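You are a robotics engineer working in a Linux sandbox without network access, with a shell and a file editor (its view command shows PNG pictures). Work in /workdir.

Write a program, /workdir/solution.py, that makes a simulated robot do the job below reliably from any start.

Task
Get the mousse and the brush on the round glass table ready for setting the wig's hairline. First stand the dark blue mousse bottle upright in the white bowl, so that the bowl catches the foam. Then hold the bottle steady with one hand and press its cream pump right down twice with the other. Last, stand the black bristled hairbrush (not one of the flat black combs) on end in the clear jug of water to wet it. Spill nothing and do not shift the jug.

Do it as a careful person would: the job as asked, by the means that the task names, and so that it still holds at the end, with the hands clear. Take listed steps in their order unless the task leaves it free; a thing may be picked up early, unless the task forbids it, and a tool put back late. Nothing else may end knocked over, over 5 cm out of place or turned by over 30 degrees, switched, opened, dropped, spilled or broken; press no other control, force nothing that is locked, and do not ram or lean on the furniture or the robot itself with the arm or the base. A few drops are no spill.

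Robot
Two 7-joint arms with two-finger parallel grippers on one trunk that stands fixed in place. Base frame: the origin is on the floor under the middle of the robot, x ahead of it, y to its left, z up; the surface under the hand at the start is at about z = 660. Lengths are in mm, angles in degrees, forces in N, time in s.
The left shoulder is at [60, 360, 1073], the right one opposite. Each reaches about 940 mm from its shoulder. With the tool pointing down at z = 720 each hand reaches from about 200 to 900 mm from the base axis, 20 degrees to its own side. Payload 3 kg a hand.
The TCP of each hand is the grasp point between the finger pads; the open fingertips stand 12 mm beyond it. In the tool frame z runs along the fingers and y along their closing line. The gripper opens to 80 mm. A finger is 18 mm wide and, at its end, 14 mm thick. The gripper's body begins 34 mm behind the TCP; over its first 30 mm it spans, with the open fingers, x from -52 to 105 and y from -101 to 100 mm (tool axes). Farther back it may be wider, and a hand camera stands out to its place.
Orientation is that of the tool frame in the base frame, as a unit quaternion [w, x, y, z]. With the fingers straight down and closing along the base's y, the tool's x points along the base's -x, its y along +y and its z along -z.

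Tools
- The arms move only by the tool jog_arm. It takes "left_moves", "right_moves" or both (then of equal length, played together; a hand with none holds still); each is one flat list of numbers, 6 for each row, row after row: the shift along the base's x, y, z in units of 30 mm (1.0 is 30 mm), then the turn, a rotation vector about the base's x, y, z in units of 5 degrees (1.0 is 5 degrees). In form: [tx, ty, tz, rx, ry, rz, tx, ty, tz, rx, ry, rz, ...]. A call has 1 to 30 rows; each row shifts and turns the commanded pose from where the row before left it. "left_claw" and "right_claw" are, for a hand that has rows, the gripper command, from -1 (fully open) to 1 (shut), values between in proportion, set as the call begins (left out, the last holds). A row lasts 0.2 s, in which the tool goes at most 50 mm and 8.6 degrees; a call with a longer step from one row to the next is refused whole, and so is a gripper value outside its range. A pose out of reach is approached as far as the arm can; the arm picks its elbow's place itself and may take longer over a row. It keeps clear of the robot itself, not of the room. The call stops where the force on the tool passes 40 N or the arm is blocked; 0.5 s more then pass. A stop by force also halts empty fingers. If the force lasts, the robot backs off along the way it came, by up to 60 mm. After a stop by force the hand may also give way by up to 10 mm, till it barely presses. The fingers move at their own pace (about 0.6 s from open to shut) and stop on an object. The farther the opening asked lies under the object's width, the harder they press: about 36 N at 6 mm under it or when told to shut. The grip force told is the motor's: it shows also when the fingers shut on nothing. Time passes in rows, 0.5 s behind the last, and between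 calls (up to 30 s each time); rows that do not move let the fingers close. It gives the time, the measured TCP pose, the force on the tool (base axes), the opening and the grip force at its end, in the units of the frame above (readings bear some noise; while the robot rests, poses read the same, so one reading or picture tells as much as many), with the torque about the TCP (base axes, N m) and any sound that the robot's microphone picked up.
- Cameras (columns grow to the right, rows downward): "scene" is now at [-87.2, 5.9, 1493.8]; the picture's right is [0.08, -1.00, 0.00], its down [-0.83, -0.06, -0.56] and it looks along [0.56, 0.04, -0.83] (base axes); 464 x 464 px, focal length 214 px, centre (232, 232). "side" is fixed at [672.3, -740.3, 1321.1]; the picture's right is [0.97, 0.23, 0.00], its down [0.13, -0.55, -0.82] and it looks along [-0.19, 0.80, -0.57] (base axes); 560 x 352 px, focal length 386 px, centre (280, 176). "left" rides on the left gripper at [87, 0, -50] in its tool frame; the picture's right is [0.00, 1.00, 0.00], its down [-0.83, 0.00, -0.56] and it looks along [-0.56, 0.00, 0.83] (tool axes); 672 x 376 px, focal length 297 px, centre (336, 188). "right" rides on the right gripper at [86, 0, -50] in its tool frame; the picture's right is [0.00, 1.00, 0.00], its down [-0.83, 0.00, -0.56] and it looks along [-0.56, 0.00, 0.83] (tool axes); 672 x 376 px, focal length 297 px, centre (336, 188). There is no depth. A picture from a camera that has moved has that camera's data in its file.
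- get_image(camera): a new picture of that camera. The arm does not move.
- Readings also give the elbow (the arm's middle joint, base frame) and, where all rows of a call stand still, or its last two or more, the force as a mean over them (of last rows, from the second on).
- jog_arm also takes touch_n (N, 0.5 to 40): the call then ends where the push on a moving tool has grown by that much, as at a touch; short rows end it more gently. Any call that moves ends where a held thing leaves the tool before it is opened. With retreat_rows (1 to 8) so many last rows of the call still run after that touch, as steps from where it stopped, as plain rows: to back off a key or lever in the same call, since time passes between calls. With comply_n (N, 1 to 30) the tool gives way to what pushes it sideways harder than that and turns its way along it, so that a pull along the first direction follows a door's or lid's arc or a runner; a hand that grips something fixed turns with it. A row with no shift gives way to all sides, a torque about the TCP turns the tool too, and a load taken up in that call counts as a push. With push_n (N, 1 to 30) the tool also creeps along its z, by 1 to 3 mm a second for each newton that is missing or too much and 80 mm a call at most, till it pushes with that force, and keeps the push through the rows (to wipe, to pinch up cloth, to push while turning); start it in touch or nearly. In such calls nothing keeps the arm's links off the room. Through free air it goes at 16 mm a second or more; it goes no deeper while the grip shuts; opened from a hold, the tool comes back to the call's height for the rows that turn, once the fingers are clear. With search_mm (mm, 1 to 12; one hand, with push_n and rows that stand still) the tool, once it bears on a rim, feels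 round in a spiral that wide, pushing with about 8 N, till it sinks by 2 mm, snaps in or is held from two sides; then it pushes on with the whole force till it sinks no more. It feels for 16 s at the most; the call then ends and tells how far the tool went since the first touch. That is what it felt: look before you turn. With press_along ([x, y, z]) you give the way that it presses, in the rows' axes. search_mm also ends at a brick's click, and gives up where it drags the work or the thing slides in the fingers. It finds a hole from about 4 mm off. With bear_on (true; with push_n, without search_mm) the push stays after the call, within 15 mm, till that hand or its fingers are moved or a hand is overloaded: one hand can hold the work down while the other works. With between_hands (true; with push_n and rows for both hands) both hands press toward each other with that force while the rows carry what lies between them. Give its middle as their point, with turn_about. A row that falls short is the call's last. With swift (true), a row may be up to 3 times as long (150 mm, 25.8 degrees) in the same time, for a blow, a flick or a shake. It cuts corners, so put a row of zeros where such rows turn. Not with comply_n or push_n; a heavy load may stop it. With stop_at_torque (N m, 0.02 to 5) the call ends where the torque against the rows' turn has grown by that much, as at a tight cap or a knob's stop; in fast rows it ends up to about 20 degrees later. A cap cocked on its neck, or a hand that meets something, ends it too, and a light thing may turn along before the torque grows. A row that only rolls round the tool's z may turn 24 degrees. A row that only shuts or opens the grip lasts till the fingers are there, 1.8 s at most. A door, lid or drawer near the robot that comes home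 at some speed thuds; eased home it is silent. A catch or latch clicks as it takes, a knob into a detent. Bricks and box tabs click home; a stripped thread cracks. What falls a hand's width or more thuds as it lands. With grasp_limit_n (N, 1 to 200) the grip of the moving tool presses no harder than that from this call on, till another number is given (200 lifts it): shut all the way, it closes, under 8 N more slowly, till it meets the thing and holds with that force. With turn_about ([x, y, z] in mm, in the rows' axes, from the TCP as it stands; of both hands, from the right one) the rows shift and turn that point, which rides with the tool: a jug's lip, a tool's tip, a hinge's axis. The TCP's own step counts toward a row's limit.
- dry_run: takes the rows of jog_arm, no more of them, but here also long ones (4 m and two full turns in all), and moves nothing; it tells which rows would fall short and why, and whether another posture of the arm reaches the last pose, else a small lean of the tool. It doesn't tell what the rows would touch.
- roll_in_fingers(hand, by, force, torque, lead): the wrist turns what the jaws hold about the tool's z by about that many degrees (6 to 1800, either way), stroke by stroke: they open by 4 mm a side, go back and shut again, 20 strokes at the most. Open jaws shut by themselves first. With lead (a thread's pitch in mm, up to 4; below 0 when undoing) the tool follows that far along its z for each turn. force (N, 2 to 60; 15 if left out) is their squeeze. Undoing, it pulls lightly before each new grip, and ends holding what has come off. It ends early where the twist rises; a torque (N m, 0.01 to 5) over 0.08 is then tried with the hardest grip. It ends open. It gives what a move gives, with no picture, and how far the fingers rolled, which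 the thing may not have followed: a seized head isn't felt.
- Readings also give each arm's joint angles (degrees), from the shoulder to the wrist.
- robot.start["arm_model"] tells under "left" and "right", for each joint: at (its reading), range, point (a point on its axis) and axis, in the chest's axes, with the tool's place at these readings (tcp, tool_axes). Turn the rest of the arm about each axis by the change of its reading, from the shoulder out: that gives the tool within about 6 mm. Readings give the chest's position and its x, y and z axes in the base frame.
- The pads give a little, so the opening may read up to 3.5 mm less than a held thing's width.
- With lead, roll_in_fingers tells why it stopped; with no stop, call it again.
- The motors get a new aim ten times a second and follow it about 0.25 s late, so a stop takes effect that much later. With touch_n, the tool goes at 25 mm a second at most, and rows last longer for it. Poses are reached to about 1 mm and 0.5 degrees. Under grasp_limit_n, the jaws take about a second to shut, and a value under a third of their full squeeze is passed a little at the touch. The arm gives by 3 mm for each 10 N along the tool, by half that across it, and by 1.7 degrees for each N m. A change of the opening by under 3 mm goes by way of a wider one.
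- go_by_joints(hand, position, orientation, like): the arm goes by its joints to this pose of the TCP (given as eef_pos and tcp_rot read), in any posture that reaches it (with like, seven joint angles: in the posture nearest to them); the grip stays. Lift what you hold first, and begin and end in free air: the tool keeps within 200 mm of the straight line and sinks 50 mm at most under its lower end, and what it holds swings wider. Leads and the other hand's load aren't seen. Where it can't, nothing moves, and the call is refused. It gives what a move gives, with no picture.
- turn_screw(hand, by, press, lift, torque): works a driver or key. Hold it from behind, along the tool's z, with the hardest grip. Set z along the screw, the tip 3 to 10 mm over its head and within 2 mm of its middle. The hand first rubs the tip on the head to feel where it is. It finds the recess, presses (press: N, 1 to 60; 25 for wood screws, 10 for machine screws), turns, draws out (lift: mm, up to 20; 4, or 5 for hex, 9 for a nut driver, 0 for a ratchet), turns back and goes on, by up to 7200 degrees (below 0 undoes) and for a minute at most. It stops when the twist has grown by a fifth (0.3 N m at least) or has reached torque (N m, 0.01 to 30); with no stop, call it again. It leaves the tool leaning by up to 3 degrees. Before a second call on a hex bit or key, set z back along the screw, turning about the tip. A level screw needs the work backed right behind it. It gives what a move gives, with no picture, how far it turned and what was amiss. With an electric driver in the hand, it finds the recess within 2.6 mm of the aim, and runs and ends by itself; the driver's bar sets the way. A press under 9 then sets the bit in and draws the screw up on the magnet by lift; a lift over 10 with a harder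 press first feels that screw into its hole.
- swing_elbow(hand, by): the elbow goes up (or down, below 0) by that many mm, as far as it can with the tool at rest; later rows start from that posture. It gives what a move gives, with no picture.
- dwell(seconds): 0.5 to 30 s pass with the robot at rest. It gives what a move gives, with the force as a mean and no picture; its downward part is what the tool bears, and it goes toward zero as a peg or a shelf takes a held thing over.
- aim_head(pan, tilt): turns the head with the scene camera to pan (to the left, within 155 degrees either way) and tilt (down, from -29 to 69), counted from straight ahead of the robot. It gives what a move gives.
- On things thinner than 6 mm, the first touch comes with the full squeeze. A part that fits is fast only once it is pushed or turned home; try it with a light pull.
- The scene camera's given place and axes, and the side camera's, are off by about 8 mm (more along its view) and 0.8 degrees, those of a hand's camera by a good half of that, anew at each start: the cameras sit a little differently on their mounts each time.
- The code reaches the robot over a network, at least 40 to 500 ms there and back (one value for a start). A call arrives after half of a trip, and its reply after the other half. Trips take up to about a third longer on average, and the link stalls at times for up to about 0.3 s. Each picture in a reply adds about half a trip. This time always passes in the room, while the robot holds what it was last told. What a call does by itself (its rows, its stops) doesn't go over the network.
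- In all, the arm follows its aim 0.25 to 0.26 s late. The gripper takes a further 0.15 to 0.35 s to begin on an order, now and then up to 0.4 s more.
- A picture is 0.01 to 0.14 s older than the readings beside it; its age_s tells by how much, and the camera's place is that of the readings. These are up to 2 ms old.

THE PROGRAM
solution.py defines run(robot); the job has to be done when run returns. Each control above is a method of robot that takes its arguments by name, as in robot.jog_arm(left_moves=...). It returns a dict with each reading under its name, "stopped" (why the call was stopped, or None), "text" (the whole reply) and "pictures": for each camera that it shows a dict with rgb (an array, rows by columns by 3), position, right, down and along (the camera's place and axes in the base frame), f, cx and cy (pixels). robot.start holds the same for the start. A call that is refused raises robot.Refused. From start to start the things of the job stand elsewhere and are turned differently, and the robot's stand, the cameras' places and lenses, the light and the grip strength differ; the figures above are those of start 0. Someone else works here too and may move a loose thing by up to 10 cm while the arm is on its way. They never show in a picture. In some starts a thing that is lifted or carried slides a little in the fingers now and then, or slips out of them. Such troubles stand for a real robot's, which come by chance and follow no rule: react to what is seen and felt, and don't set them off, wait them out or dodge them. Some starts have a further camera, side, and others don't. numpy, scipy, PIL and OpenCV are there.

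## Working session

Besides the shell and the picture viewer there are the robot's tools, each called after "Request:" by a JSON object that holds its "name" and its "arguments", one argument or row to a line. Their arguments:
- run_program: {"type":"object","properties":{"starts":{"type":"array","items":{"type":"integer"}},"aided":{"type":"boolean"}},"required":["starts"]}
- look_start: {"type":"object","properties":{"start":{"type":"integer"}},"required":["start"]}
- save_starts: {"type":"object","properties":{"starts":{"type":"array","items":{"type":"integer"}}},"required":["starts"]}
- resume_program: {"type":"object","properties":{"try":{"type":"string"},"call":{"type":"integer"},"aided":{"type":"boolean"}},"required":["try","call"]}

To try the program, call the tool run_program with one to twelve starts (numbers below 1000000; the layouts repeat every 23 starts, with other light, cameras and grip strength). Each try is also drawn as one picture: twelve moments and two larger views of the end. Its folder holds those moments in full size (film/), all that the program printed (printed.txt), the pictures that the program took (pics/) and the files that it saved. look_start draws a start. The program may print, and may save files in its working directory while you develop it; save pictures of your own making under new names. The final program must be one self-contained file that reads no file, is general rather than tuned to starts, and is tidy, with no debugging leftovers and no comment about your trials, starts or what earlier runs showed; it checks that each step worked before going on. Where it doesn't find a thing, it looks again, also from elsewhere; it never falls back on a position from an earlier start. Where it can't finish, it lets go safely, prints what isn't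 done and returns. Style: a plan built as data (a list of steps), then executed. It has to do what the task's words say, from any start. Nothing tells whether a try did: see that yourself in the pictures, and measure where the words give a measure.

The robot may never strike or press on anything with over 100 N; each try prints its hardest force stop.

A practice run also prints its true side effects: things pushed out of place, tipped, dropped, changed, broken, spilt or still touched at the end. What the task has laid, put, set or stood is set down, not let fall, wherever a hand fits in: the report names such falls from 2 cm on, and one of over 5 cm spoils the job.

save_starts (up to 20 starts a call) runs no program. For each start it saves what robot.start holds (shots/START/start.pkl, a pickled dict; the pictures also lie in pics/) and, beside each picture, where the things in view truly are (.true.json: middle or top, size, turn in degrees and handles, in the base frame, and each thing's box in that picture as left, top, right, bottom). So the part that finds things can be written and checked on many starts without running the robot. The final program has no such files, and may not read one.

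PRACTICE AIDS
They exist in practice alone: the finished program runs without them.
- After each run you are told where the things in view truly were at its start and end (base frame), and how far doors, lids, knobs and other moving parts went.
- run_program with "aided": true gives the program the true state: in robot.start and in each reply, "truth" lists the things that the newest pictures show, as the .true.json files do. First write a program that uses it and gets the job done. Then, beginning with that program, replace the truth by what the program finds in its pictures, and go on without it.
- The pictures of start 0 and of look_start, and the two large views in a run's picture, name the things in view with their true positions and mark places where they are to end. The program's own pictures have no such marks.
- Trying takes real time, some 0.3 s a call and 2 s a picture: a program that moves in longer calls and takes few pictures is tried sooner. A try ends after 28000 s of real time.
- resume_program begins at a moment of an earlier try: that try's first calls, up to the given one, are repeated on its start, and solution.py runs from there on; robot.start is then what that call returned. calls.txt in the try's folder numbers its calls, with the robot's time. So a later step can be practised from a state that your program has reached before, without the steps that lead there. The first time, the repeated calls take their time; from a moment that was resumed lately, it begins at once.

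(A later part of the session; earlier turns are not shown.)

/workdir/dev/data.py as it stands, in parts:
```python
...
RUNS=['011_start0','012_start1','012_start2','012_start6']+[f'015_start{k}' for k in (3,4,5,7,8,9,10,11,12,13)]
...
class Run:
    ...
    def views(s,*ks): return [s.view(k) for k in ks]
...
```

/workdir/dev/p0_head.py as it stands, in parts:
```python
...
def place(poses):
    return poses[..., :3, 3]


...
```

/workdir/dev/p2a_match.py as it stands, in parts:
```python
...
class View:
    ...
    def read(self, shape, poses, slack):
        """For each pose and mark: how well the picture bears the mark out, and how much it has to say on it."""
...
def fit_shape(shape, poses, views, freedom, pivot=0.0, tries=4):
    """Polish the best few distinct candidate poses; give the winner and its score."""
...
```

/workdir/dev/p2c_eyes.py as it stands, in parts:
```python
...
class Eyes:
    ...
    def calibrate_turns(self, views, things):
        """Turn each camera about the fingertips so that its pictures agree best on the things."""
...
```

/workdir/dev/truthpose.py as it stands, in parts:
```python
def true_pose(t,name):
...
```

```bash
cd /workdir && cat dev/p3_job.py
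```

```text
# ---------------------------------------------------------------- the job

POSTS = {"bottle": (27, 180), "bowl": (67, 57), "jug": (68, 116), "wax stick": (25, 106)}  # radius, height
PUMP_TOP, PUMP_STROKE = 173.0, 13.0
BOWL_FLOOR, JUG_FLOOR = 4.0, 5.0
BOTTLE_BALLS = np.array([(0, 0, z, 27) for z in (22, 60, 100, 150)], float)
BRUSH_BALLS = np.array([(-8, 0, z, 22) for z in (15, 45, 75, 105, 150, 190, 232)], float)
HELD_WIDTH = {"bottle": (43, 53), "brush": (7, 50)}
WIG_STAND_FROM_TABLE = 320.0

# Camera place, its target and the way the picture's down points, for each hand.
SURVEY = [{"left": ((380, 200, 1090), (430, 150, 660), X), "right": ((380, -130, 1090), (430, -80, 660), X)},
          {"left": ((570, 260, 1080), (720, 230, 660), X), "right": ((570, -120, 1080), (700, -60, 660), X)}]
SECOND_SURVEY = [{"left": ((620, 380, 1080), (700, 300, 660), X), "right": ((620, 40, 1080), (760, 100, 660), X)},
                 {"left": ((470, 60, 1120), (520, 80, 660), X), "right": ((470, -280, 1120), (520, -200, 660), X)}]
PARKED = {"left": ((400, 540, 1100), (580, 160, 700), X), "right": ((400, -480, 1100), (580, -60, 700), X)}


def viewpoint(eye, target, picture_down):
    return camera_pose(np.array(eye, float), target, picture_down)


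def rod_grasp(short, height, pitch):
    """A tool pose in a thing's frame: across it, camera toward its top, pitched toward its foot."""
    return pose((-short, 0, height)) @ turn(Y, pitch) @ pose(rotation=aimed(X, UP))


BOTTLE_GRASP = rod_grasp(2, 103, 12)
BRUSH_GRASPS = np.array([rod_grasp(9, height, 6) for height in (185, 170)])
HEAD_GRASPS = np.array([rod_grasp(9, 85, 0) @ turn(UP, roll) for roll in (0, 180)])
BRUSH_IN_JUG = pose((2, 0, JUG_FLOOR)) @ turn(Y, 10)


def in_tool(grasps, balls):
    """A held thing's balls in the tool frame of each grasp."""
    centres = carry(np.linalg.inv(grasps), balls[:, :3])
    return np.concatenate([centres, np.broadcast_to(balls[:, 3:], centres.shape[:-1] + (1,))], -1)


def lean(thing):
    return angle_between(thing[..., :3, 2], UP)


@dataclass
class Load:
    """A held thing, its pose in the tool frame, and the poses by which the hand came from the table."""
    name: str
    hand: str
    seat: np.ndarray
    trail: list


class Job:
    def __init__(self, robot):
        self.body = Body(robot)
        self.eyes = Eyes(self.body)
        self.things = {}
        self.nozzle = self.clutter = self.load = self.press_route = None
        self.parking = {}
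        for hand, arm in self.body.arms.items():
            spot = viewpoint(*PARKED[hand])[None]
            self.parking[hand] = Route(hand, 0, spot, arm.solve(spot, POSTURES[:1], 40)[0], 0)

    # Looking

    def survey(self, needed=("table", "bottle", "bowl", "brush", "jug")):
        """Find the things on the table, from further viewpoints if one is missing."""
        shots = []
        for stops in (SURVEY, SECOND_SURVEY):
            for stop in stops + [PARKED]:
                self.body.glide({hand: viewpoint(*stop[hand]) for hand in HANDS})
                shots += [self.eyes.shoot(hand) for hand in HANDS]
            self.eyes.calibrate(shots)
            views = [self.eyes.view(shot) for shot in shots]
            found = {name: self.eyes.find(name, views) for name in ("table", "wax stick", "bottle", "bowl", "brush", "jug")}
            missing = [name for name, thing in found.items() if thing is None]
            self.things.update({name: thing for name, thing in found.items() if thing is not None})
            if not missing:
                break
        if set(missing) & set(needed):
            raise Setback(f"the {' and the '.join(missing)} cannot be seen")
        self.nozzle = self.eyes.nozzle(views, self.things["bottle"])
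        self.clutter = self.eyes.flat_things(views)

    def follow(self, name, views):
        """Update a thing's pose from new pictures and tell how far it has moved."""
        before = self.things[name]
        now = self.eyes.find(name, views, near=before)
        if now is None:
            raise Setback(f"the {name} is not where it was")
        self.things[name] = now
        ends = np.array([(0, 0, 0), (0, 0, 150)])
        return np.linalg.norm(carry(now, ends) - carry(before, ends), axis=1).max()

    # Planning

    def room(self, hand, other_route=None):
        other = OTHER[hand]
        if other_route is None:
            balls = self.body.balls(other)
        else:
            joints = other_route.joints
            centres, radii = self.body.arms[other].balls(np.r_[joints, (joints[1:] + joints[:-1]) / 2])
            balls = centres.reshape(-1, 3), np.tile(radii, len(centres))
        posts = {name: (place(self.things[name]), radius, TABLE_Z + height)
                 for name, (radius, height) in POSTS.items() if name in self.things}
        posts.update({side: (arm.points[0], 80, arm.points[0, 2]) for side, arm in self.body.arms.items()})
        return Room(posts, self.things["table"][0, 3] + WIG_STAND_FROM_TABLE, balls)

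    def plan_picks(self, hand, name, tools, costs, opening):
        """Routes of four poses: overhead, ready, at the grasp, and just lifted."""
        routes = Routes(self.body.arms[hand], self.room(hand), raised_to(backed(tools, 70), TRAVEL_Z), opening=opening)
        routes.extra = costs[routes.option]
        routes.prune(200)
        routes.extend(backed(tools, 70)[routes.option], ignore=[name])
        routes.extend(tools[routes.option], ignore=[name])
        routes.extend(shifted(routes.last, 30 * UP), ignore=[name])
        return routes

    def plan_transfers(self, name, vessel, starts, grasps, costs, seat, balls, opening):
        """Routes that go on from a pick: upright, over the vessel, in it, backed off, and overhead."""
        goals = pose(place(self.things[vessel])) @ turn(UP, np.arange(0, 360, 15)) @ seat
        hover = POSTS[vessel][1] + 20
        loads, found = in_tool(grasps, balls), []
        for hand in HANDS:
            routes = self.plan_picks(hand, name, starts @ grasps, costs, opening)
            routes.prune(60)
            ways = grid((0, 70), (-75, 0, 75))
            extra_height, swivel = ways[routes.branch(len(ways))].T
            routes.extra = routes.extra + extra_height / 30 + np.abs(swivel) / 100
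            upright = pose(rotation=aimed(UP, np.cross(starts[:, :3, 1], UP))) @ grasps
            upright = pose(rotation=aimed(UP, heading(swivel))) @ upright[routes.option]
            upright[:, :2, 3] = routes.last[:, :2, 3]
            upright[:, 2, 3] += TABLE_Z + hover + extra_height
            routes.extend(upright, loads[routes.option], ignore=[name])
            routes.prune(30)
            over = shifted(goals[routes.branch(len(goals))], hover * UP) @ grasps[routes.option]
            over = raised_to(over, routes.last[:, 2, 3])
            swept = angle_between(routes.last[:, :3, 1], over[:, :3, 1])
            routes.extra = routes.extra + np.where(swept < 165, swept / 120, np.inf)
            routes.extend(over, loads[routes.option], ignore=[name, vessel])
            inside = routes.last.copy()
            inside[:, 2, 3] = (goals[0] @ grasps[routes.option])[:, 2, 3]
            routes.extend(inside, ignore=[name])
            routes.extend(backed(routes.last, 70), ignore=[name])
            routes.extend(raised_to(routes.last, TRAVEL_Z), ignore=[name])
            found += routes.best(30)
        return sorted(found, key=lambda route: route.cost)

    def plan_bottle(self):
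        """The route for the bottle, chosen so that the other hand can reach the pump at its end."""
        starts = self.things["bottle"] @ turn(UP, np.arange(0, 360, 15))
        grasps = np.broadcast_to(BOTTLE_GRASP, starts.shape)
        foam_on_hand = np.interp(angle_between(starts[:, :3, 0], self.nozzle), (35, 70, 120, 160), (0, 6, 6, 2.5))
        routes = self.plan_transfers("bottle", "bowl", starts, grasps, foam_on_hand, pose((0, 0, BOWL_FLOOR)),
                                     BOTTLE_BALLS, 80)
        press_costs = {}
        for route in routes:
            hold = Route(route.hand, 0, route.poses[6:7], route.joints[6:7], 0)
            key = (route.hand, *np.round(hold.poses[0, :2, 2], 2))
            if key not in press_costs:
                presses = self.plan_presses(hold, hold.poses[0] @ np.linalg.inv(BOTTLE_GRASP))
                press_costs[key] = presses[0].cost if presses else np.inf
            route.cost += press_costs[key]
        route = cheapest([route for route in routes if np.isfinite(route.cost)], "bring the bottle to the bowl")
        return route, np.linalg.inv(BOTTLE_GRASP)

    def plan_presses(self, hold, bottle):
        """Routes for the shut fingers: overhead, near, just over the pump, and at the end of its stroke."""
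        hand = OTHER[hold.hand]
        pump = pose(carry(bottle, PUMP_TOP * UP[None])[0], aimed(UP, hold.poses[0, :3, 2]))
        ways = grid((-50, -25, 0, 25, 50), (20, 35, 50), (0, 180, -25, 25, 155, 205))
        tools = pump @ turn(UP, ways[:, 0]) @ turn(Y, ways[:, 1] + 180) @ turn(UP, ways[:, 2])
        tips = carry(tools, grid((-9, 9), (0,), (FINGERTIP,)))
        tools = shifted(tools, place(pump) - tips[np.arange(len(tips)), tips[..., 2].argmin(1)])
        near = backed(shifted(tools, 15 * UP), 50)
        routes = Routes(self.body.arms[hand], self.room(hand, hold), raised_to(near, TRAVEL_Z), opening=0)
        routes.extra = (ways[:, 1] / 30 + 2.0 * (ways[:, 2] % 180 > 0))[routes.option]
        for goals in (near, shifted(tools, 12 * UP), shifted(tools, -PUMP_STROKE * UP)):
            routes.extend(goals[routes.option], np.array([(0, 0, 0, 0.0)]), ignore=["bottle"])
        return routes.best()

    def plan_brush(self, starts, grasps, costs):
        return self.plan_transfers("brush", "jug", starts, grasps, costs, BRUSH_IN_JUG, BRUSH_BALLS, 50)

    def free_spots(self):
        """Poses in which the brush could lie well on the table and clear of the rest, nearest first."""
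        brush, table = self.things["brush"], self.things["table"]
        cells = grid(np.arange(-300, 301, 50), np.arange(-300, 301, 50), np.arange(0, 360, 30))
        spots = lying(cells[:, :2] + table[:2, 3], cells[:, 2], brush[2, 3]) @ pose((0, 0, -128))
        outline = carry(spots, BRUSH_BALLS[:, :3])
        own = carry(np.linalg.inv(brush), self.clutter)
        others = self.clutter[(np.abs(own[:, 1]) > 40) | (np.abs(own[:, 2] - 128) > 145)]
        spots = spots[(self.room("left").gaps(outline, BRUSH_BALLS[:, 3]).min(1) > 35)
                      & (np.linalg.norm(outline - place(table), axis=2).max(1) < TABLE_RADIUS - 70)
                      & (np.linalg.norm(outline[:, :, None] - others, axis=3).min((1, 2), initial=99) > 50)]
        shift, spin = between(brush @ HEAD_GRASPS[0], spots @ HEAD_GRASPS[0])
        effort = np.linalg.norm(shift, axis=1) / 150 + np.linalg.norm(spin, axis=1) / 180
        order = np.argsort(effort)[:300]
        return spots[order], effort[order]

    def plan_relay(self):
        """Routes that lay the brush on a free spot from which it can be taken to the jug."""
        spots, effort = self.free_spots()
        loads, relays = in_tool(HEAD_GRASPS, BRUSH_BALLS) - (0, 0, 0, 12), []
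        for hand, height in product(HANDS, (0, 120)):
            tools = self.things["brush"] @ HEAD_GRASPS
            routes = self.plan_picks(hand, "brush", tools, np.full(len(tools), height / 20), 80)
            routes.extend(shifted(routes.last, height * UP))
            routes.select([np.argmax(routes.option == roll) for roll in np.unique(routes.option)])
            choice = routes.branch(len(spots))
            routes.extra = routes.extra + effort[choice]
            over = shifted(spots[choice] @ HEAD_GRASPS[routes.option], (30 + height) * UP)
            routes.extend(over, loads[routes.option])
            routes.extend(shifted(routes.last, -(30 + height) * UP))
            relays += routes.best(200)
        relays = sorted(relays, key=lambda route: route.cost)[:400]
        if not relays:
            return []
        spots = np.array([route.poses[-1] @ np.linalg.inv(HEAD_GRASPS[route.option]) for route in relays])
        costs = np.array([route.cost for route in relays])
        onward = self.plan_brush(spots, np.broadcast_to(BRUSH_GRASPS[0], spots.shape), costs)
        return [replace(relays[route.option], cost=route.cost) for route in onward[:1]]

    def watch(self, route, vessel, height):
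        """Post the idle hand where its camera sees the vessel and what the route brings to it."""
        hand, target = OTHER[route.hand], place(self.things[vessel]) + height * UP
        ways = grid(np.arange(0, 360, 15), (30, 42, 55), (320, 420, 540), (-1, 1))
        rise = np.radians(ways[:, 1:2])
        outward = heading(ways[:, 0]) * np.cos(rise) + UP * np.sin(rise)
        eyes = target + ways[:, 2:3] * outward
        tools = camera_pose(eyes, target, ways[:, 3:] * UP)
        sights = np.r_[target + 55 * heading(np.arange(0, 360, 60)) - 30 * UP, [target + 50 * UP]]
        carrier = [self.body.balls(route.hand, joints) for joints in route.joints[5:7]]
        others = np.array([(*self.things[name][:2, 3], TABLE_Z + z, radius) for name, (radius, top) in POSTS.items()
                           if name in self.things and name != vessel for z in range(25, top, 40)])
        hidden = sum(blocked(eyes, sights, *balls).mean(1) for balls in carrier + [(others[:, :3], others[:, 3])])
        frontal = np.abs(heading(ways[:, 0]) @ route.poses[5, :3, 2] - 0.25)
        costs = 8 * hidden + 3 * frontal ** 2 + ways[:, 2] / 70 + np.abs(ways[:, 1] - 42) / 20
        costs[eyes[:, 0] < 230] = np.inf
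        routes = Routes(self.body.arms[hand], self.room(hand, route), raised_to(tools, TRAVEL_Z))
        travel = np.abs(routes.joints[:, 0] - self.body.joints(hand)).max(1)
        routes.extra = costs[routes.option] + travel / 100
        routes.prune(150)
        routes.extend(tools[routes.option])
        for post in routes.best():
            self.body.enter(post)
            self.body.move(hand, post.poses[1])

    # Handling

    def park(self):
        for hand in HANDS:
            self.body.rise(hand)
        for hand in sorted(HANDS, key=lambda hand: apart(self.body.aim[hand], self.parking[hand].poses[0])):
            self.body.enter(self.parking[hand])
            self.body.grip(hand, 80)

    def approach(self, name, route, seat, opening):
        """Go down to the route's ready pose, looking again on the way; give the grasp as last seen."""
        planned = route.poses[2] @ seat
        self.body.grip(route.hand, opening)
        for goal in (raised_to(route.poses[1], TABLE_Z + 260), route.poses[1]):
            self.body.move(route.hand, goal)
            if self.follow(name, self.eyes.look()) > 20:
                raise Setback(f"the {name} has been moved")
        thing = self.things[name]
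        return pose(place(thing), aimed(thing[:3, 2], planned[:3, 0])) @ np.linalg.inv(seat)

    def take(self, name, hand, seat):
        self.body.grip(hand, 0)
        self.load = Load(name, hand, seat, [self.body.aim[hand]])
        self.check_hold()

    def check_hold(self):
        narrowest, widest = HELD_WIDTH[self.load.name]
        if not narrowest < self.body.opening(self.load.hand) < widest:
            raise Setback(f"the {self.load.name} is not firmly in the fingers")

    def bring(self, goal, pace=30.0):
        self.body.move(self.load.hand, goal, pace=pace, spin_pace=6.0)
        self.load.trail.append(goal)
        self.check_hold()

    def see_load(self, views):
        """Measure how the held thing now sits in the fingers; give its pose."""
        load, tool = self.load, self.body.tool(self.load.hand)
        seat = self.eyes.seat(load, tool, views)
        if seat is None:
            raise Setback(f"the {load.name} is not seen in the hand")
        load.seat = seat
        return tool @ seat

    def set_into(self, vessel, route, seat, heights, force):
        """Lower the load into the vessel in stages, lining it up by sight at each, till it touches the floor."""
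        hand = self.load.hand
        wanted = route.poses[6] @ seat
        for height in heights:
            before = self.things[vessel]
            views = self.eyes.look()
            self.see_load(views)
            if self.follow(vessel, views) > 12 and height != heights[0]:
                raise Setback(f"the {vessel} has been moved")
            wanted = shifted(wanted, place(self.things[vessel]) - place(before))
            self.bring(shifted(wanted, height * UP) @ np.linalg.inv(self.load.seat), pace=15.0)
        floor = wanted @ np.linalg.inv(self.load.seat)
        if not self.body.feel(hand, shifted(floor, -12 * UP), force):
            raise Setback(f"the {vessel}'s floor was not felt")
        if self.see_load(self.eyes.look())[2, 3] > wanted[2, 3] + 8:
            raise Setback(f"the {self.load.name} has caught above the {vessel}'s floor")

    def let_go(self, opening=80):
        hand, self.load = self.load.hand, None
        self.body.grip(hand, opening)
        self.body.glide({hand: backed(self.body.aim[hand], 70)}, pace=15.0)

    def put_back(self):
        """Set what is still held down where it was taken from, and let go."""
        hand, trail = self.load.hand, self.load.trail
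        while trail and self.body.opening(hand) > 4:
            goal = trail.pop()
            if goal[2, 3] > self.body.aim[hand][2, 3] - 10:
                self.body.glide({hand: goal}, pace=25.0)
            elif self.body.glide({hand: goal}, pace=5.0, spin_pace=3.0, touch_n=4):
                break
        self.let_go(80 if self.load.name == "bottle" else 50)

    def pick_brush(self, route, seat, opening):
        hand = route.hand
        grasp = self.approach("brush", route, seat, 80)
        self.body.grip(hand, opening)
        self.body.move(hand, shifted(grasp, 8 * UP), pace=15.0)
        if not self.body.feel(hand, shifted(grasp, -10 * UP), 3):
            raise Setback("the table was not felt beside the brush")
        self.body.aim[hand] = self.body.tool(hand)
        grasp[2, 3] = self.body.aim[hand][2, 3] + 1.5
        self.body.move(hand, grasp)
        self.take("brush", hand, seat)
        self.bring(shifted(grasp, 30 * UP), pace=10.0)

    def relay_brush(self, route):
        self.body.enter(route)
        self.pick_brush(route, np.linalg.inv(HEAD_GRASPS[route.option]), 80)
        for goal in (*route.poses[4:6], shifted(route.poses[6], 25 * UP)):
            self.bring(goal)
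        self.body.glide({route.hand: shifted(route.poses[6], -6 * UP)}, pace=3.0, touch_n=4)
        self.let_go()
        self.park()

    # Steps

    def stand_bottle(self):
        route, seat = self.plan_bottle()
        hand = route.hand
        self.body.enter(route)
        self.watch(route, "bowl", 85)
        grasp = self.approach("bottle", route, seat, 80)
        self.body.move(hand, backed(grasp, 50))
        self.body.move(hand, grasp, pace=12.0)
        self.take("bottle", hand, seat)
        self.bring(shifted(grasp, 28 * UP), pace=10.0)
        for goal in route.poses[4:6]:
            self.see_load(self.eyes.look([hand]))
            self.bring(goal @ seat @ np.linalg.inv(self.load.seat))
        self.set_into("bowl", route, seat, (70, 30, 10), 3)
        self.things["bottle"] = self.body.tool(hand) @ self.load.seat
        self.load.trail = []
        self.body.grip(hand, 70)
        self.things["bottle"] = self.see_load(self.eyes.look())
        self.check_bottle()

    def check_bottle(self):
        bottle = self.things["bottle"]
        if lean(bottle) > 6 or apart(bottle, self.things["bowl"]) > 18:
            raise Setback("the bottle does not stand upright in the bowl")

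    def steady_bottle(self):
        """Hold the standing bottle, and bring the other hand's shut fingers over its pump."""
        holder, presser = self.load.hand, OTHER[self.load.hand]
        standing = pose(place(self.things["bottle"]), aimed(UP, self.body.aim[holder][:3, 2]))
        self.body.move(holder, standing @ BOTTLE_GRASP, pace=5.0, spin_pace=2.0)
        self.body.grip(holder, 0)
        self.check_hold()
        hold = Route(holder, 0, self.body.tool(holder)[None], self.body.joints(holder)[None], 0)
        self.press_route = cheapest(self.plan_presses(hold, self.see_load(self.eyes.look())), "reach the pump")
        self.body.enter(self.press_route)
        self.body.grip(presser, 0)
        self.body.move(presser, self.press_route.poses[1])

    def press_pump(self):
        """Push till the pump has gone its stroke and the force rises at its stop, then let it come up."""
        hand, (over, down) = self.press_route.hand, self.press_route.poses[2:]
        self.check_hold()
        self.body.move(hand, over, pace=12.0)
        stopped = self.body.glide({hand: shifted(down, 2 * UP)}, pace=2.0)
        track = []
        while not stopped and len(track) < 10 and self.body.upward_force(hand) < 19:
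            stopped = self.body.glide({hand: shifted(self.body.aim[hand], -1.9 * UP)}, pace=2.0)
            track.append((self.body.tool(hand)[2, 3] - down[2, 3], self.body.upward_force(hand)))
        self.body.move(hand, over, pace=5.0)
        if not track or abs(track[-1][0]) > 4.5 or not (stopped or track[-1][1] >= 19):
            raise Setback("the pump's stop was not felt")

    def leave_bottle(self):
        self.body.glide({self.press_route.hand: self.press_route.poses[1]})
        self.body.rise(self.press_route.hand)
        self.press_route = None
        self.let_go()
        self.park()
        self.survey()
        self.check_bottle()

    def stand_brush(self):
        for last_chance in (False, True):
            starts = np.broadcast_to(self.things["brush"], BRUSH_GRASPS.shape)
            routes = self.plan_brush(starts, BRUSH_GRASPS, np.array([0, 1.0]))
            relays = [] if last_chance or (routes and routes[0].cost < 9) else self.plan_relay()
            if not relays:
                break
            self.relay_brush(cheapest(relays, "move the brush"))
            self.survey()
        route = cheapest(routes, "bring the brush to the jug")
        seat = np.linalg.inv(BRUSH_GRASPS[route.option])
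        self.body.enter(route)
        self.watch(route, "jug", 130)
        self.pick_brush(route, seat, 50)
        for goal in route.poses[4:6]:
            self.bring(goal)
        self.set_into("jug", route, seat, (128, 70, 12), 2.5)
        self.things["brush"] = self.body.tool(route.hand) @ self.load.seat
        self.let_go(60)
        self.eyes.look()
        self.park()

    def start_over(self):
        if self.load:
            self.put_back()
        self.park()
        self.survey()


def run(robot):
    job = Job(robot)
    for step in (job.survey, job.stand_bottle, job.steady_bottle, job.press_pump, job.press_pump, job.leave_bottle, job.stand_brush):
        for k in range(4):
            try:
                if k: job.start_over()
                step(); break
            except Setback as e:
                print(step.__name__, 'SETBACK', str(e)[:150]); LOG.note('SETBACK', e)
                if step not in (job.stand_bottle, job.stand_brush): return
        else: return
    job.survey(); b=LOG.truth['vent brush']; print('done',b['tilt'],b['foot_top_z'])
```

```bash
cd /workdir && for f in dev/data.py dev/debug.py dev/ov.py dev/m.py dev/ed.py dev/offl.py dev/p2_truth.py dev/truthpose.py mka.sh mkt.sh lg.sh par.sh /tmp/c6.py /tmp/c8.py /tmp/c9.py; do echo "#### $f"; cat $f; done
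```

```text
#### dev/data.py
import sys; sys.path.insert(0,'/workdir/dev')
from viz import *
import os,time
for f in ['p0_head','p1_motion','truthpose']: exec(open(f'/workdir/dev/{f}.py').read())
np.set_printoptions(suppress=True,precision=1,linewidth=200)
def files(run): return sorted(glob.glob(f'/workdir/runs/{run}/p[0-9]*.pkl'),key=lambda f:int(os.path.basename(f)[1:].split('_')[0]))
def load(f):
    P=pickle.load(open(f,'rb')); P['rgb']=cv2.imdecode(P['png'],1); P['file']=f; return P
def toolof(P,h=None):
    h=h or P['cam']; s=P['state']; return pose(s[h+'_eef_pos'],Rotation.from_quat(np.roll(s[h+'_tcp_rot'],-1)).as_matrix())
RUNS=['011_start0','012_start1','012_start2','012_start6']+[f'015_start{k}' for k in (3,4,5,7,8,9,10,11,12,13)]
exec(open('/workdir/dev/p2a_match.py').read())
def camof(P): return pose(P['position'],np.array([P['right'],P['down'],P['along']]).T)
for f in ('p2b_shapes','p2c_eyes'):
    if os.path.exists(f'/workdir/dev/{f}.py'): exec(open(f'/workdir/dev/{f}.py').read())
class Rb: pass
class Run:
    def __init__(s,name,cal=True):
        r=Rb(); r.start=pickle.load(open(f'/workdir/runs/{name}/start.pkl','rb')); s.body=Body(r); s.eyes=Eyes(s.body); s.F=files(name); s.name=name
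        s.tags=[os.path.basename(f)[:-4].split('_',2)[2] for f in s.F]
        f=f'/workdir/runs/{name}/cal.pkl'
        if cal and os.path.exists(f): s.eyes.errors=pickle.load(open(f,'rb'))
        else: s.eyes.calibrate_places(s.views(*range(6)))
    def view(s,k):
        P=load(s.F[k]); s.body.state=P['state']; v=s.eyes.view(P['cam'],P); v.P=P; v.truth=P['truth']; return v
    def views(s,*ks): return [s.view(k) for k in ks]
def draw(v,shapes,im=None):
    im=bgr(v.P).copy() if im is None else im
    for shape,T in shapes:
        L_=np.linalg.inv(v.camera)@T; p=carry(L_,shape[:,:3]); a=shape[:,3:6]@L_[:3,:3].T; n=shape[:,6:9]@L_[:3,:3].T
        p=p+shape[:,9:10]*unit(np.cross(p,a))
        for q,c,ok in zip(v.pixels(p),shape[:,10],(n*p).sum(1)<=0):
            if ok and np.abs(q).max()<2000: cv2.circle(im,(int(q[0]*4),int(q[1]*4)),3,[(0,255,0),(0,0,255),(255,0,255),(255,255,0),(255,0,0)][int(c)],-1,cv2.LINE_AA,2)
    return im
def rect(v,T,a,b,ar,br,s=3,o=(0,0,0)):
    A=np.arange(ar[0],ar[1],1/s);B=np.arange(br[1],br[0],-1/s)
    Xs=np.array(o,float)+A[None,:,None]*np.array(a,float)+B[:,None,None]*np.array(b,float)
    uv=v.pixels(carry(np.linalg.inv(v.camera)@T,Xs.reshape(-1,3))).reshape(len(B),len(A),2).astype(np.float32)
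    return cv2.remap(bgr(v.P),uv,None,cv2.INTER_CUBIC)
def lines(im,ar,br,s,g=10):
    h=im.copy()
    for x in range(int(np.ceil(ar[0]/g))*g,int(ar[1]),g):
        cv2.line(h,(int((x-ar[0])*s),0),(int((x-ar[0])*s),9999),(0,255,0) if x%50 else (0,0,255))
        if x%50==0: cv2.putText(im,str(x),(int((x-ar[0])*s),12),0,.4,(0,255,255))
    for y in range(int(np.ceil(br[0]/g))*g,int(br[1]),g):
        cv2.line(h,(0,int((br[1]-y)*s)),(9999,int((br[1]-y)*s)),(0,255,0) if y%50 else (0,0,255))
        if y%50==0: cv2.putText(im,str(y),(0,int((br[1]-y)*s)),0,.4,(0,255,255))
    return cv2.addWeighted(im,.78,h,.22,0)
#### dev/debug.py


import pickle, time
class Logged:
    def __init__(s, robot):
        s._r = robot; s.start = robot.start; s.Refused = robot.Refused; s.truth = {}; s.n = 0; s.k = 0; s.tag = ''; s.last = robot.start
        s.f = open('log.txt', 'w'); s._up(robot.start)
        pickle.dump({k: v for k, v in robot.start.items() if k != 'pictures'}, open('start.pkl', 'wb'))
    def _up(s, o):
        for x in o.get('truth') or []:
            s.truth[x['name']] = x
        if 'left_eef_pos' in o: s.last = o
    def note(s, *a):
        print(*a, file=s.f, flush=True)
    def __getattr__(s, name):
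        fn = getattr(s._r, name)
        def call(**kw):
            try: o = fn(**kw)
            except s.Refused as e:
                s.note('REFUSED', name, str(e)[:200], {k: np.round(v, 2).tolist() if k != 'hand' else v for k, v in kw.items()}); raise
            s._up(o); s.k += 1
            if name == 'get_image':
                c = kw['camera']; P = dict(o['pictures'][c]); P['png'] = cv2.imencode('.png', P.pop('rgb'))[1]
                pickle.dump(dict(P, cam=c, truth=dict(s.truth), state={k: v for k, v in s.last.items() if k not in ('pictures', 'truth', 'text')}), open(f'p{s.n:02d}_{c}_{s.tag}.pkl', 'wb'))
                s.note(s.k, 'pic', s.n, c, s.tag); s.n += 1
            else:
                for h in HANDS:
                    if h + '_moves' in kw or kw.get('hand') == h or name == 'dwell':
                        s.note(s.k, name[:5], h[0], o['t'], o[h + '_eef_pos'], 'F', o[h + '_ft_force'], 'op', o[h + '_opening'], o[h + '_gripper_force'], 'q', [int(x) for x in o[h + '_joint angles']], ('like', [int(x) for x in kw['like']]) if 'like' in kw else '', (o['stopped'] or '')[:110], [l for l in o['text'].split('\n') if 'sound' in l or 'hear' in l or 'short' in l] or '')
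            return o
        return call
_run = run
def run(robot):
    global LOG
    np.set_printoptions(suppress=True, precision=1, linewidth=200)
    LOG = Logged(robot)
    _run(LOG)
#### dev/ov.py
exec(open('/workdir/dev/data.py').read())
# ov.py scale cols run:k:name[:fit] ...
ims=[]
for a in sys.argv[3:]:
    r,k,n,*fit=a.split(':'); k=int(k); r=[x for x in RUNS if x.endswith('start'+r)][-1] if r.isdigit() else r
    R=Run(r); vs=R.views(k,k+1); T=true_pose(vs[-1].truth,n); A=T
    if fit:
        A,s=R.eyes.fit(n,vs,disc(place(T)+3,130)); print(a,place(np.linalg.inv(T)@A),between(T,A)[1],round(s,2),[match(SHAPES[n],np.array([T,A]),[v],.8).round(2).tolist() for v in vs])
    for v in vs:
        im=draw(v,[(SHAPES[n],A)]); im[...,1][v.clear<1999]//=2; ims.append(im)
mont(ims,'v/m.png',int(sys.argv[2]),float(sys.argv[1]))
#### dev/m.py
import sys; sys.path.insert(0,'/workdir/dev')
from viz import *
# usage: m.py run cols scale n n n ...
run=sys.argv[1]; ims=[]
for n in sys.argv[4:]:
    r=run
    if ':' in n: r,n=n.split(':')
    f=sorted(glob.glob(f'/workdir/runs/{r}/p{int(n):02d}_*.pkl'))[0]
    im=bgr(L(f)); cv2.putText(im,f[14:-4],(2,14),0,.5,(0,255,255)); ims.append(im)
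mont(ims,'/workdir/v/m.png',int(sys.argv[2]),float(sys.argv[3]))
#### dev/ed.py
def rep(f,*pairs):
    f='/workdir/dev/'+f+'.py'; s=open(f).read()
    for a,b in zip(pairs[::2],pairs[1::2]):
        assert s.count(a)==1,(s.count(a),a)
        s=s.replace(a,b)
    open(f,'w').write(s)
def span(f,a,b,new):
    f='/workdir/dev/'+f+'.py'; s=open(f).read()
    assert s.count(a)==1,(s.count(a),a)
    i=s.index(a); j=s.index(b,i+1) if b else len(s)
    open(f,'w').write(s[:i]+new+s[j:])
#### dev/offl.py
import sys,pickle,json,glob,time
for f in ['p0_head','p1_motion','p2_truth','truthpose','p3_job']: exec(open(f'/workdir/dev/{f}.py').read())
np.set_printoptions(suppress=True,precision=1,linewidth=200)
class R: pass
def mk(s):
    r=R(); r.start=pickle.load(open(f'shots/{s}/start.pkl','rb')); th={}
    for k in (s,s+23):
      for f in glob.glob(f'shots/{k}/pics/*.true.json'):
        for t in json.load(open(f))['things']: th[t['name']]=t
    if 'yellow hair wax stick' not in th: th['yellow hair wax stick']={'centre':np.array(th['wide-tooth comb']['centre'])+[187,-620,0]}
    j=Job(r); j.things={n:true_pose(th,n) for n in ("table", "wax stick", "bottle", "bowl", "brush", "jug")}
    global LOG; LOG=R(); LOG.truth=th
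    j.nozzle=j.eyes.nozzle(0,0); j.clutter=j.eyes.flat_things(0)
    for h in HANDS: r.start[h+'_joint angles']=j.parking[h].joints[0]
    return j
H=lambda T:int(np.degrees(np.arctan2(T[1,2],T[0,2])))
if __name__=='__main__':
  for s in map(int,sys.argv[1:]):
    j=mk(s); t=time.time(); o=f'{s}: '
    try:
        r=j.plan_bottle()[0]; o+=f'{r.hand} c{r.cost:.1f} {H(r.poses[2])}>{H(r.poses[6])} z{r.poses[4][2,3]:.0f} noz{angle_between(r.poses[2][:3,2],j.nozzle):.0f} t{time.time()-t:.1f}'
    except Setback as e: o+=str(e)
    j.things['bottle']=j.things['bowl']; t=time.time()
    rs=j.plan_brush(np.broadcast_to(j.things["brush"], BRUSH_GRASPS.shape),BRUSH_GRASPS,np.array([0,1.]))
    o+=' | direct '+(f'{rs[0].hand} c{rs[0].cost:.1f} g{rs[0].option} >{H(rs[0].poses[6])}' if rs else '-')+f' t{time.time()-t:.1f}'
    t=time.time(); rs=sorted(j.plan_relay(),key=lambda r:r.cost)
    o+=' | relay '+(f'{rs[0].hand} c{rs[0].cost:.1f} g{rs[0].option} {place(rs[0].poses[2])[:2]}>{place(rs[0].poses[5])} turn {between(rs[0].poses[2],rs[0].poses[5])[1][2]:.0f}' if rs else '-')+f' t{time.time()-t:.1f}'
    print(o,flush=True)
#### dev/p2_truth.py
TABLE_RADIUS=450.
def lying(spots, angles, z):
    return pose(np.concatenate([spots, np.full_like(spots[..., :1], z)], -1), aimed(heading(angles), -UP))
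def blocked(eyes, points, centres, radii):
    """For each eye and point, whether one of the balls lies between them."""
    rays = points - eyes[:, None]
    length = np.linalg.norm(rays, axis=2, keepdims=True)
    to_ball = centres - eyes[:, None]
    along = (rays / length) @ to_ball.transpose(0, 2, 1)
    miss = (to_ball ** 2).sum(2)[:, None] - along ** 2
    return ((miss < radii ** 2) & (along > 0) & (along < length)).any(2)
class Eyes:
    def __init__(s,body): s.body=body
    def shoot(s,h):
        import inspect
        LOG.tag='-'.join([f.function for f in inspect.stack()[1:5] if f.function not in('look','run','_run','<listcomp>')][:2][::-1])
        return s.body.robot.get_image(camera=h)
    def calibrate(s,shots): pass
    def view(s,x): return x
    def look(s,hands=HANDS): return [s.shoot(h) for h in hands]
    def find(s,name,views,near=None): return true_pose(LOG.truth,name)
    def nozzle(s,views,b): return heading(LOG.truth['foam mousse bottle']['yaw']-90)
    def flat_things(s,views):
        w=np.array(LOG.truth['yellow hair wax stick']['centre'])*[1,1,0]-[727,-177,0]
        return np.r_[np.linspace([435,443,663],[645,443,663],12),np.linspace([780,30,662],[870,-160,662],12)]+w
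    def seat(s,load,tool,views):
        if load.name=='brush': return load.seat
        T=true_pose(LOG.truth,'bottle'); return np.linalg.inv(tool)@pose(place(T),aimed(T[:3,2],(tool@load.seat)[:3,0]))
#### dev/truthpose.py
def true_pose(t,name):
    try:
        if name in('table','wax stick'):
            c=np.array(t['yellow hair wax stick']['centre']); c[2]=660
            return pose(c+[-183,365,0] if name=='table' else c)
        if name=='bowl': b=t['tint bowl']; return pose([*b.get('centre',b.get('top'))[:2],660])
        if name=='jug': j=t['water jug']; return pose(np.array([*j['centre'][:2],660])-9*heading(j['yaw']))
        if name=='bottle':
            c=np.array(t['foam mousse bottle']['centre']); a=-unit(np.array(t['foam mousse pump']['axis']))
            return pose(c-73*a,aimed(a,X if a[2]>.7 else -UP))
        b=t['vent brush']; a=np.radians(b['tilt']); z=-heading(b['yaw'])*np.cos(a)+UP*np.sin(a)
        return pose(b['centre'],aimed(z,-UP+1e-3*X))@pose((6,0,-127.5))
    except KeyError: return None
#### mka.sh
#!/bin/sh
cd /workdir; cat dev/p0_head.py dev/p1_motion.py dev/p2_truth.py dev/truthpose.py dev/p3_job.py dev/debug.py > solution.py
#### mkt.sh
#!/bin/sh
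cd /workdir; (cat dev/p0_head.py dev/p1_motion.py dev/p2_truth.py dev/truthpose.py dev/p3_job.py dev/$1.py; echo "$2"; cat dev/debug.py) > solution.py
#### lg.sh
#!/bin/sh
grep -v ' pic ' /workdir/runs/$1/log.txt | sed 's/ q \[[^]]*\]//; s/(.like.*)//; s/jog_a //; s/stopped in row/ST/; s/the force on the tool changed.*/touch/; s/; the commanded.*is now[a-z ]*//' | cut -c1-${2:-200}
#### par.sh
#!/bin/bash
export OMP_NUM_THREADS=1; cd /workdir; (python3 $1 0 ${@:2} > /tmp/o0 2>&1 & python3 $1 1 ${@:2} > /tmp/o1 2>&1; wait); cat /tmp/o0 /tmp/o1
#### /tmp/c6.py
exec(open('/workdir/dev/data.py').read())
for r in RUNS[int(sys.argv[1])::2]:
    R=Run(r); k=0
    while k<len(R.F)-6:
        if 'survey' not in R.tags[k]: k+=1; continue
        vs=R.views(*range(k,k+6)); o=f'{r[9:]}:{k}'; t=time.time()
        for n in ('table','wax stick','bowl','jug','bottle','brush'):
            T=true_pose(vs[-1].truth,n)
            A,a=R.eyes.fit(n,vs,disc(np.array([560,0]),420,10) if n=='table' else disc(place(tab),TABLE_RADIUS+20))
            if n=='table': tab=A
            e=np.linalg.norm(carry(A,spine(0,180,2))-carry(T,spine(0,180,2)),axis=1).max()
            o+=f' |{n[:3]} {e:.0f} {a:.2f}'
        print(o,round(time.time()-t),flush=True); k+=6
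#### /tmp/c8.py
exec(open('/workdir/dev/data.py').read())
for r in RUNS[int(sys.argv[1])::2]:
    R=Run(r); k=0; o=r[9:]; t=time.time()
    while k<len(R.F)-1:
        tag=R.tags[k]
        n={'stand_bottle-approach':'bottle','pick_brush-approach':'brush','stand_bottle-set_into':'bowl','stand_brush-set_into':'jug'}.get(tag)
        if not n: k+=1; continue
        vs=R.views(k,k+1); T=true_pose(vs[-1].truth,n)
        A,a=R.eyes.fit(n,vs,disc(place(T)+3,130))
        o+=f' {n[:3]}{k} {displacement(A,T):.0f}/{a*100:.0f}'; k+=2
    print(o,round(time.time()-t),flush=True)
#### /tmp/c9.py
exec(open('/workdir/dev/data.py').read())
np.set_printoptions(precision=2)
FR={'brush':(0,3,3,1,0,0)}
N=('table','wax stick','bowl','jug','bottle','brush')
for r in RUNS[int(sys.argv[1])::2]:
    R=Run(r,False); vs=R.views(*range(6)); tr={n:true_pose(vs[-1].truth,n) for n in N}; th=dict(tr); o=r[9:]; t=time.time()
    rot=lambda:np.concatenate([between(pose(),R.eyes.errors[h])[1] for h in HANDS])
    for it in range(4):
        th={n:fit_shape(SHAPES[n],th[n][None],vs,FR.get(n,(3,3,0,0,0,0)),100)[0] for n in N}
        o+=' |'+' '.join(f'{displacement(th[n],tr[n]):.0f}' for n in N[1:])
        if it<3: R.eyes.calibrate_turns(vs,th)
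    a=rot(); t=time.time()-t
    R.eyes.calibrate_turns(vs,{n:tr[n] for n in N[1:5]})
    print(o,a,rot(),place(np.linalg.inv(tr['brush'])@th['brush']),round(t),flush=True)
```

```bash
cd /workdir && sed -i 's/(255,255,0),(255,0,0)\]\[int(c)\]/(255,255,0),(255,0,0),(0,255,255)][int(c)]/' dev/data.py && cat > /tmp/cal.py <<'E'
exec(open('/workdir/dev/data.py').read())
FR={'brush':(0,3,3,1,0,0)}
N=('table','wax stick','bowl','jug','bottle','brush')
for r in RUNS[int(sys.argv[1])::2]:
    R=Run(r,False); vs=R.views(*range(6)); tr={n:true_pose(vs[-1].truth,n) for n in N}; th=dict(tr); o=r[9:]
    for it in range(4):
        th={n:fit_shape(SHAPES[n],th[n][None],vs,FR.get(n,(3,3,0,0,0,0)),100)[0] for n in N}
        if it<3: R.eyes.calibrate_turns(vs,th)
    pickle.dump(R.eyes.errors,open(f'runs/{r}/cal.pkl','wb'))
    print(o,[place(np.linalg.inv(tr[n])@th[n]) for n in N[2:]],flush=True)
E
./par.sh /tmp/cal.py; python3 - <<'E'
exec(open('/workdir/dev/data.py').read())
for r in ['012_start1','015_start5']:
    R=Run(r); print(r,[(k,t) for k,t in enumerate(R.tags) if k==0 or t!=R.tags[k-1]],len(R.tags))
E
```

```text
0 [array([-1.4, -0.2,  0. ]), array([-2.3, -0.2,  0. ]), array([-1.5,  1. ,  0. ]), array([ 0. ,  0.6, -0.1])]
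2 [array([ 0.4, -0.2,  0. ]), array([-1. , -2.8,  0. ]), array([-0.5, -0.2,  0. ]), array([-0. ,  0.6, -3.8])]
3 [array([-0.9,  0.3,  0. ]), array([-0.7, -1.2,  0. ]), array([-1.4,  0.4,  0. ]), array([-0. ,  3.3, -4.5])]
5 [array([-2.7,  0.9,  0. ]), array([-4.9, -0. ,  0. ]), array([-3. ,  1.9,  0. ]), array([ 0. ,  0.6, -6.4])]
8 [array([-1.5, -0.9,  0. ]), array([-2., -2.,  0.]), array([-2.8, -1.2,  0. ]), array([-0. , -2.1, -4.1])]
10 [array([0.6, 0.4, 0. ]), array([ 0.4, -1. ,  0. ]), array([-0.1,  0.5,  0. ]), array([-0. , -0.2, -2.5])]
12 [array([1.6, 1.4, 0. ]), array([ 1.1, -1.8,  0. ]), array([0.2, 0.5, 0. ]), array([-0. ,  0.5, -1.2])]
1 [array([ 1.5, -1.2,  0. ]), array([ 0.7, -1. ,  0. ]), array([-0.1, -0.5,  0. ]), array([-0. ,  1. , -2.6])]
6 [array([ 0.3, -0.6,  0. ]), array([-2.7,  0.4,  0. ]), array([-1.4,  0.1,  0. ]), array([ 0. , -1.9, -2.6])]
4 [array([-3.1,  0.4,  0. ]), array([-4.3, -1.5,  0. ]), array([-4.6,  0.1,  0. ]), array([-0. , -2.8, -5.4])]
7 [array([ 1. , -0.2,  0. ]), array([0.3, 0.4, 0. ]), array([0.7, 0.3, 0. ]), array([-0. , -0.4, -2.2])]
9 [array([-0.5,  0.4,  0. ]), array([-1.7, -0.2,  0. ]), array([-0.5,  1.8,  0. ]), array([-0. ,  1.9, -3.6])]
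11 [array([0.1, 1.6, 0. ]), array([ 0. , -0.5,  0. ]), array([-1. ,  0.7,  0. ]), array([-0. ,  0.8, -2.7])]
13 [array([-1.2,  0.4,  0. ]), array([-1.2,  0.7,  0. ]), array([-0.6,  2.4,  0. ]), array([-0. , -0.4, -3.9])]
012_start1 [(0, '<module>-survey'), (6, 'stand_bottle-approach'), (10, 'stand_bottle'), (12, 'stand_bottle-set_into'), (20, 'stand_bottle'), (22, 'steady_bottle'), (24, 'leave_bottle-survey'), (30, 'pick_brush-approach'), (34, 'start_over-survey'), (40, 'pick_brush-approach'), (44, 'stand_brush-survey'), (50, 'pick_brush-approach'), (54, 'stand_brush-set_into'), (62, 'stand_brush'), (64, '<module>-survey')] 70
015_start5 [(0, '<module>-survey'), (6, 'stand_bottle-approach'), (10, 'stand_bottle'), (12, 'stand_bottle-set_into'), (20, 'stand_bottle'), (22, 'steady_bottle'), (24, 'leave_bottle-survey'), (30, 'pick_brush-approach'), (34, 'stand_brush-survey'), (40, 'pick_brush-approach'), (44, 'stand_brush-set_into'), (52, 'stand_brush'), (54, '<module>-survey')] 60
```

```bash
cd /workdir && python3 dev/m.py 015_start5 3 0.8 40 41 42 43 44 45 46 47 48 49 50 51
```

```text
(no output)
```

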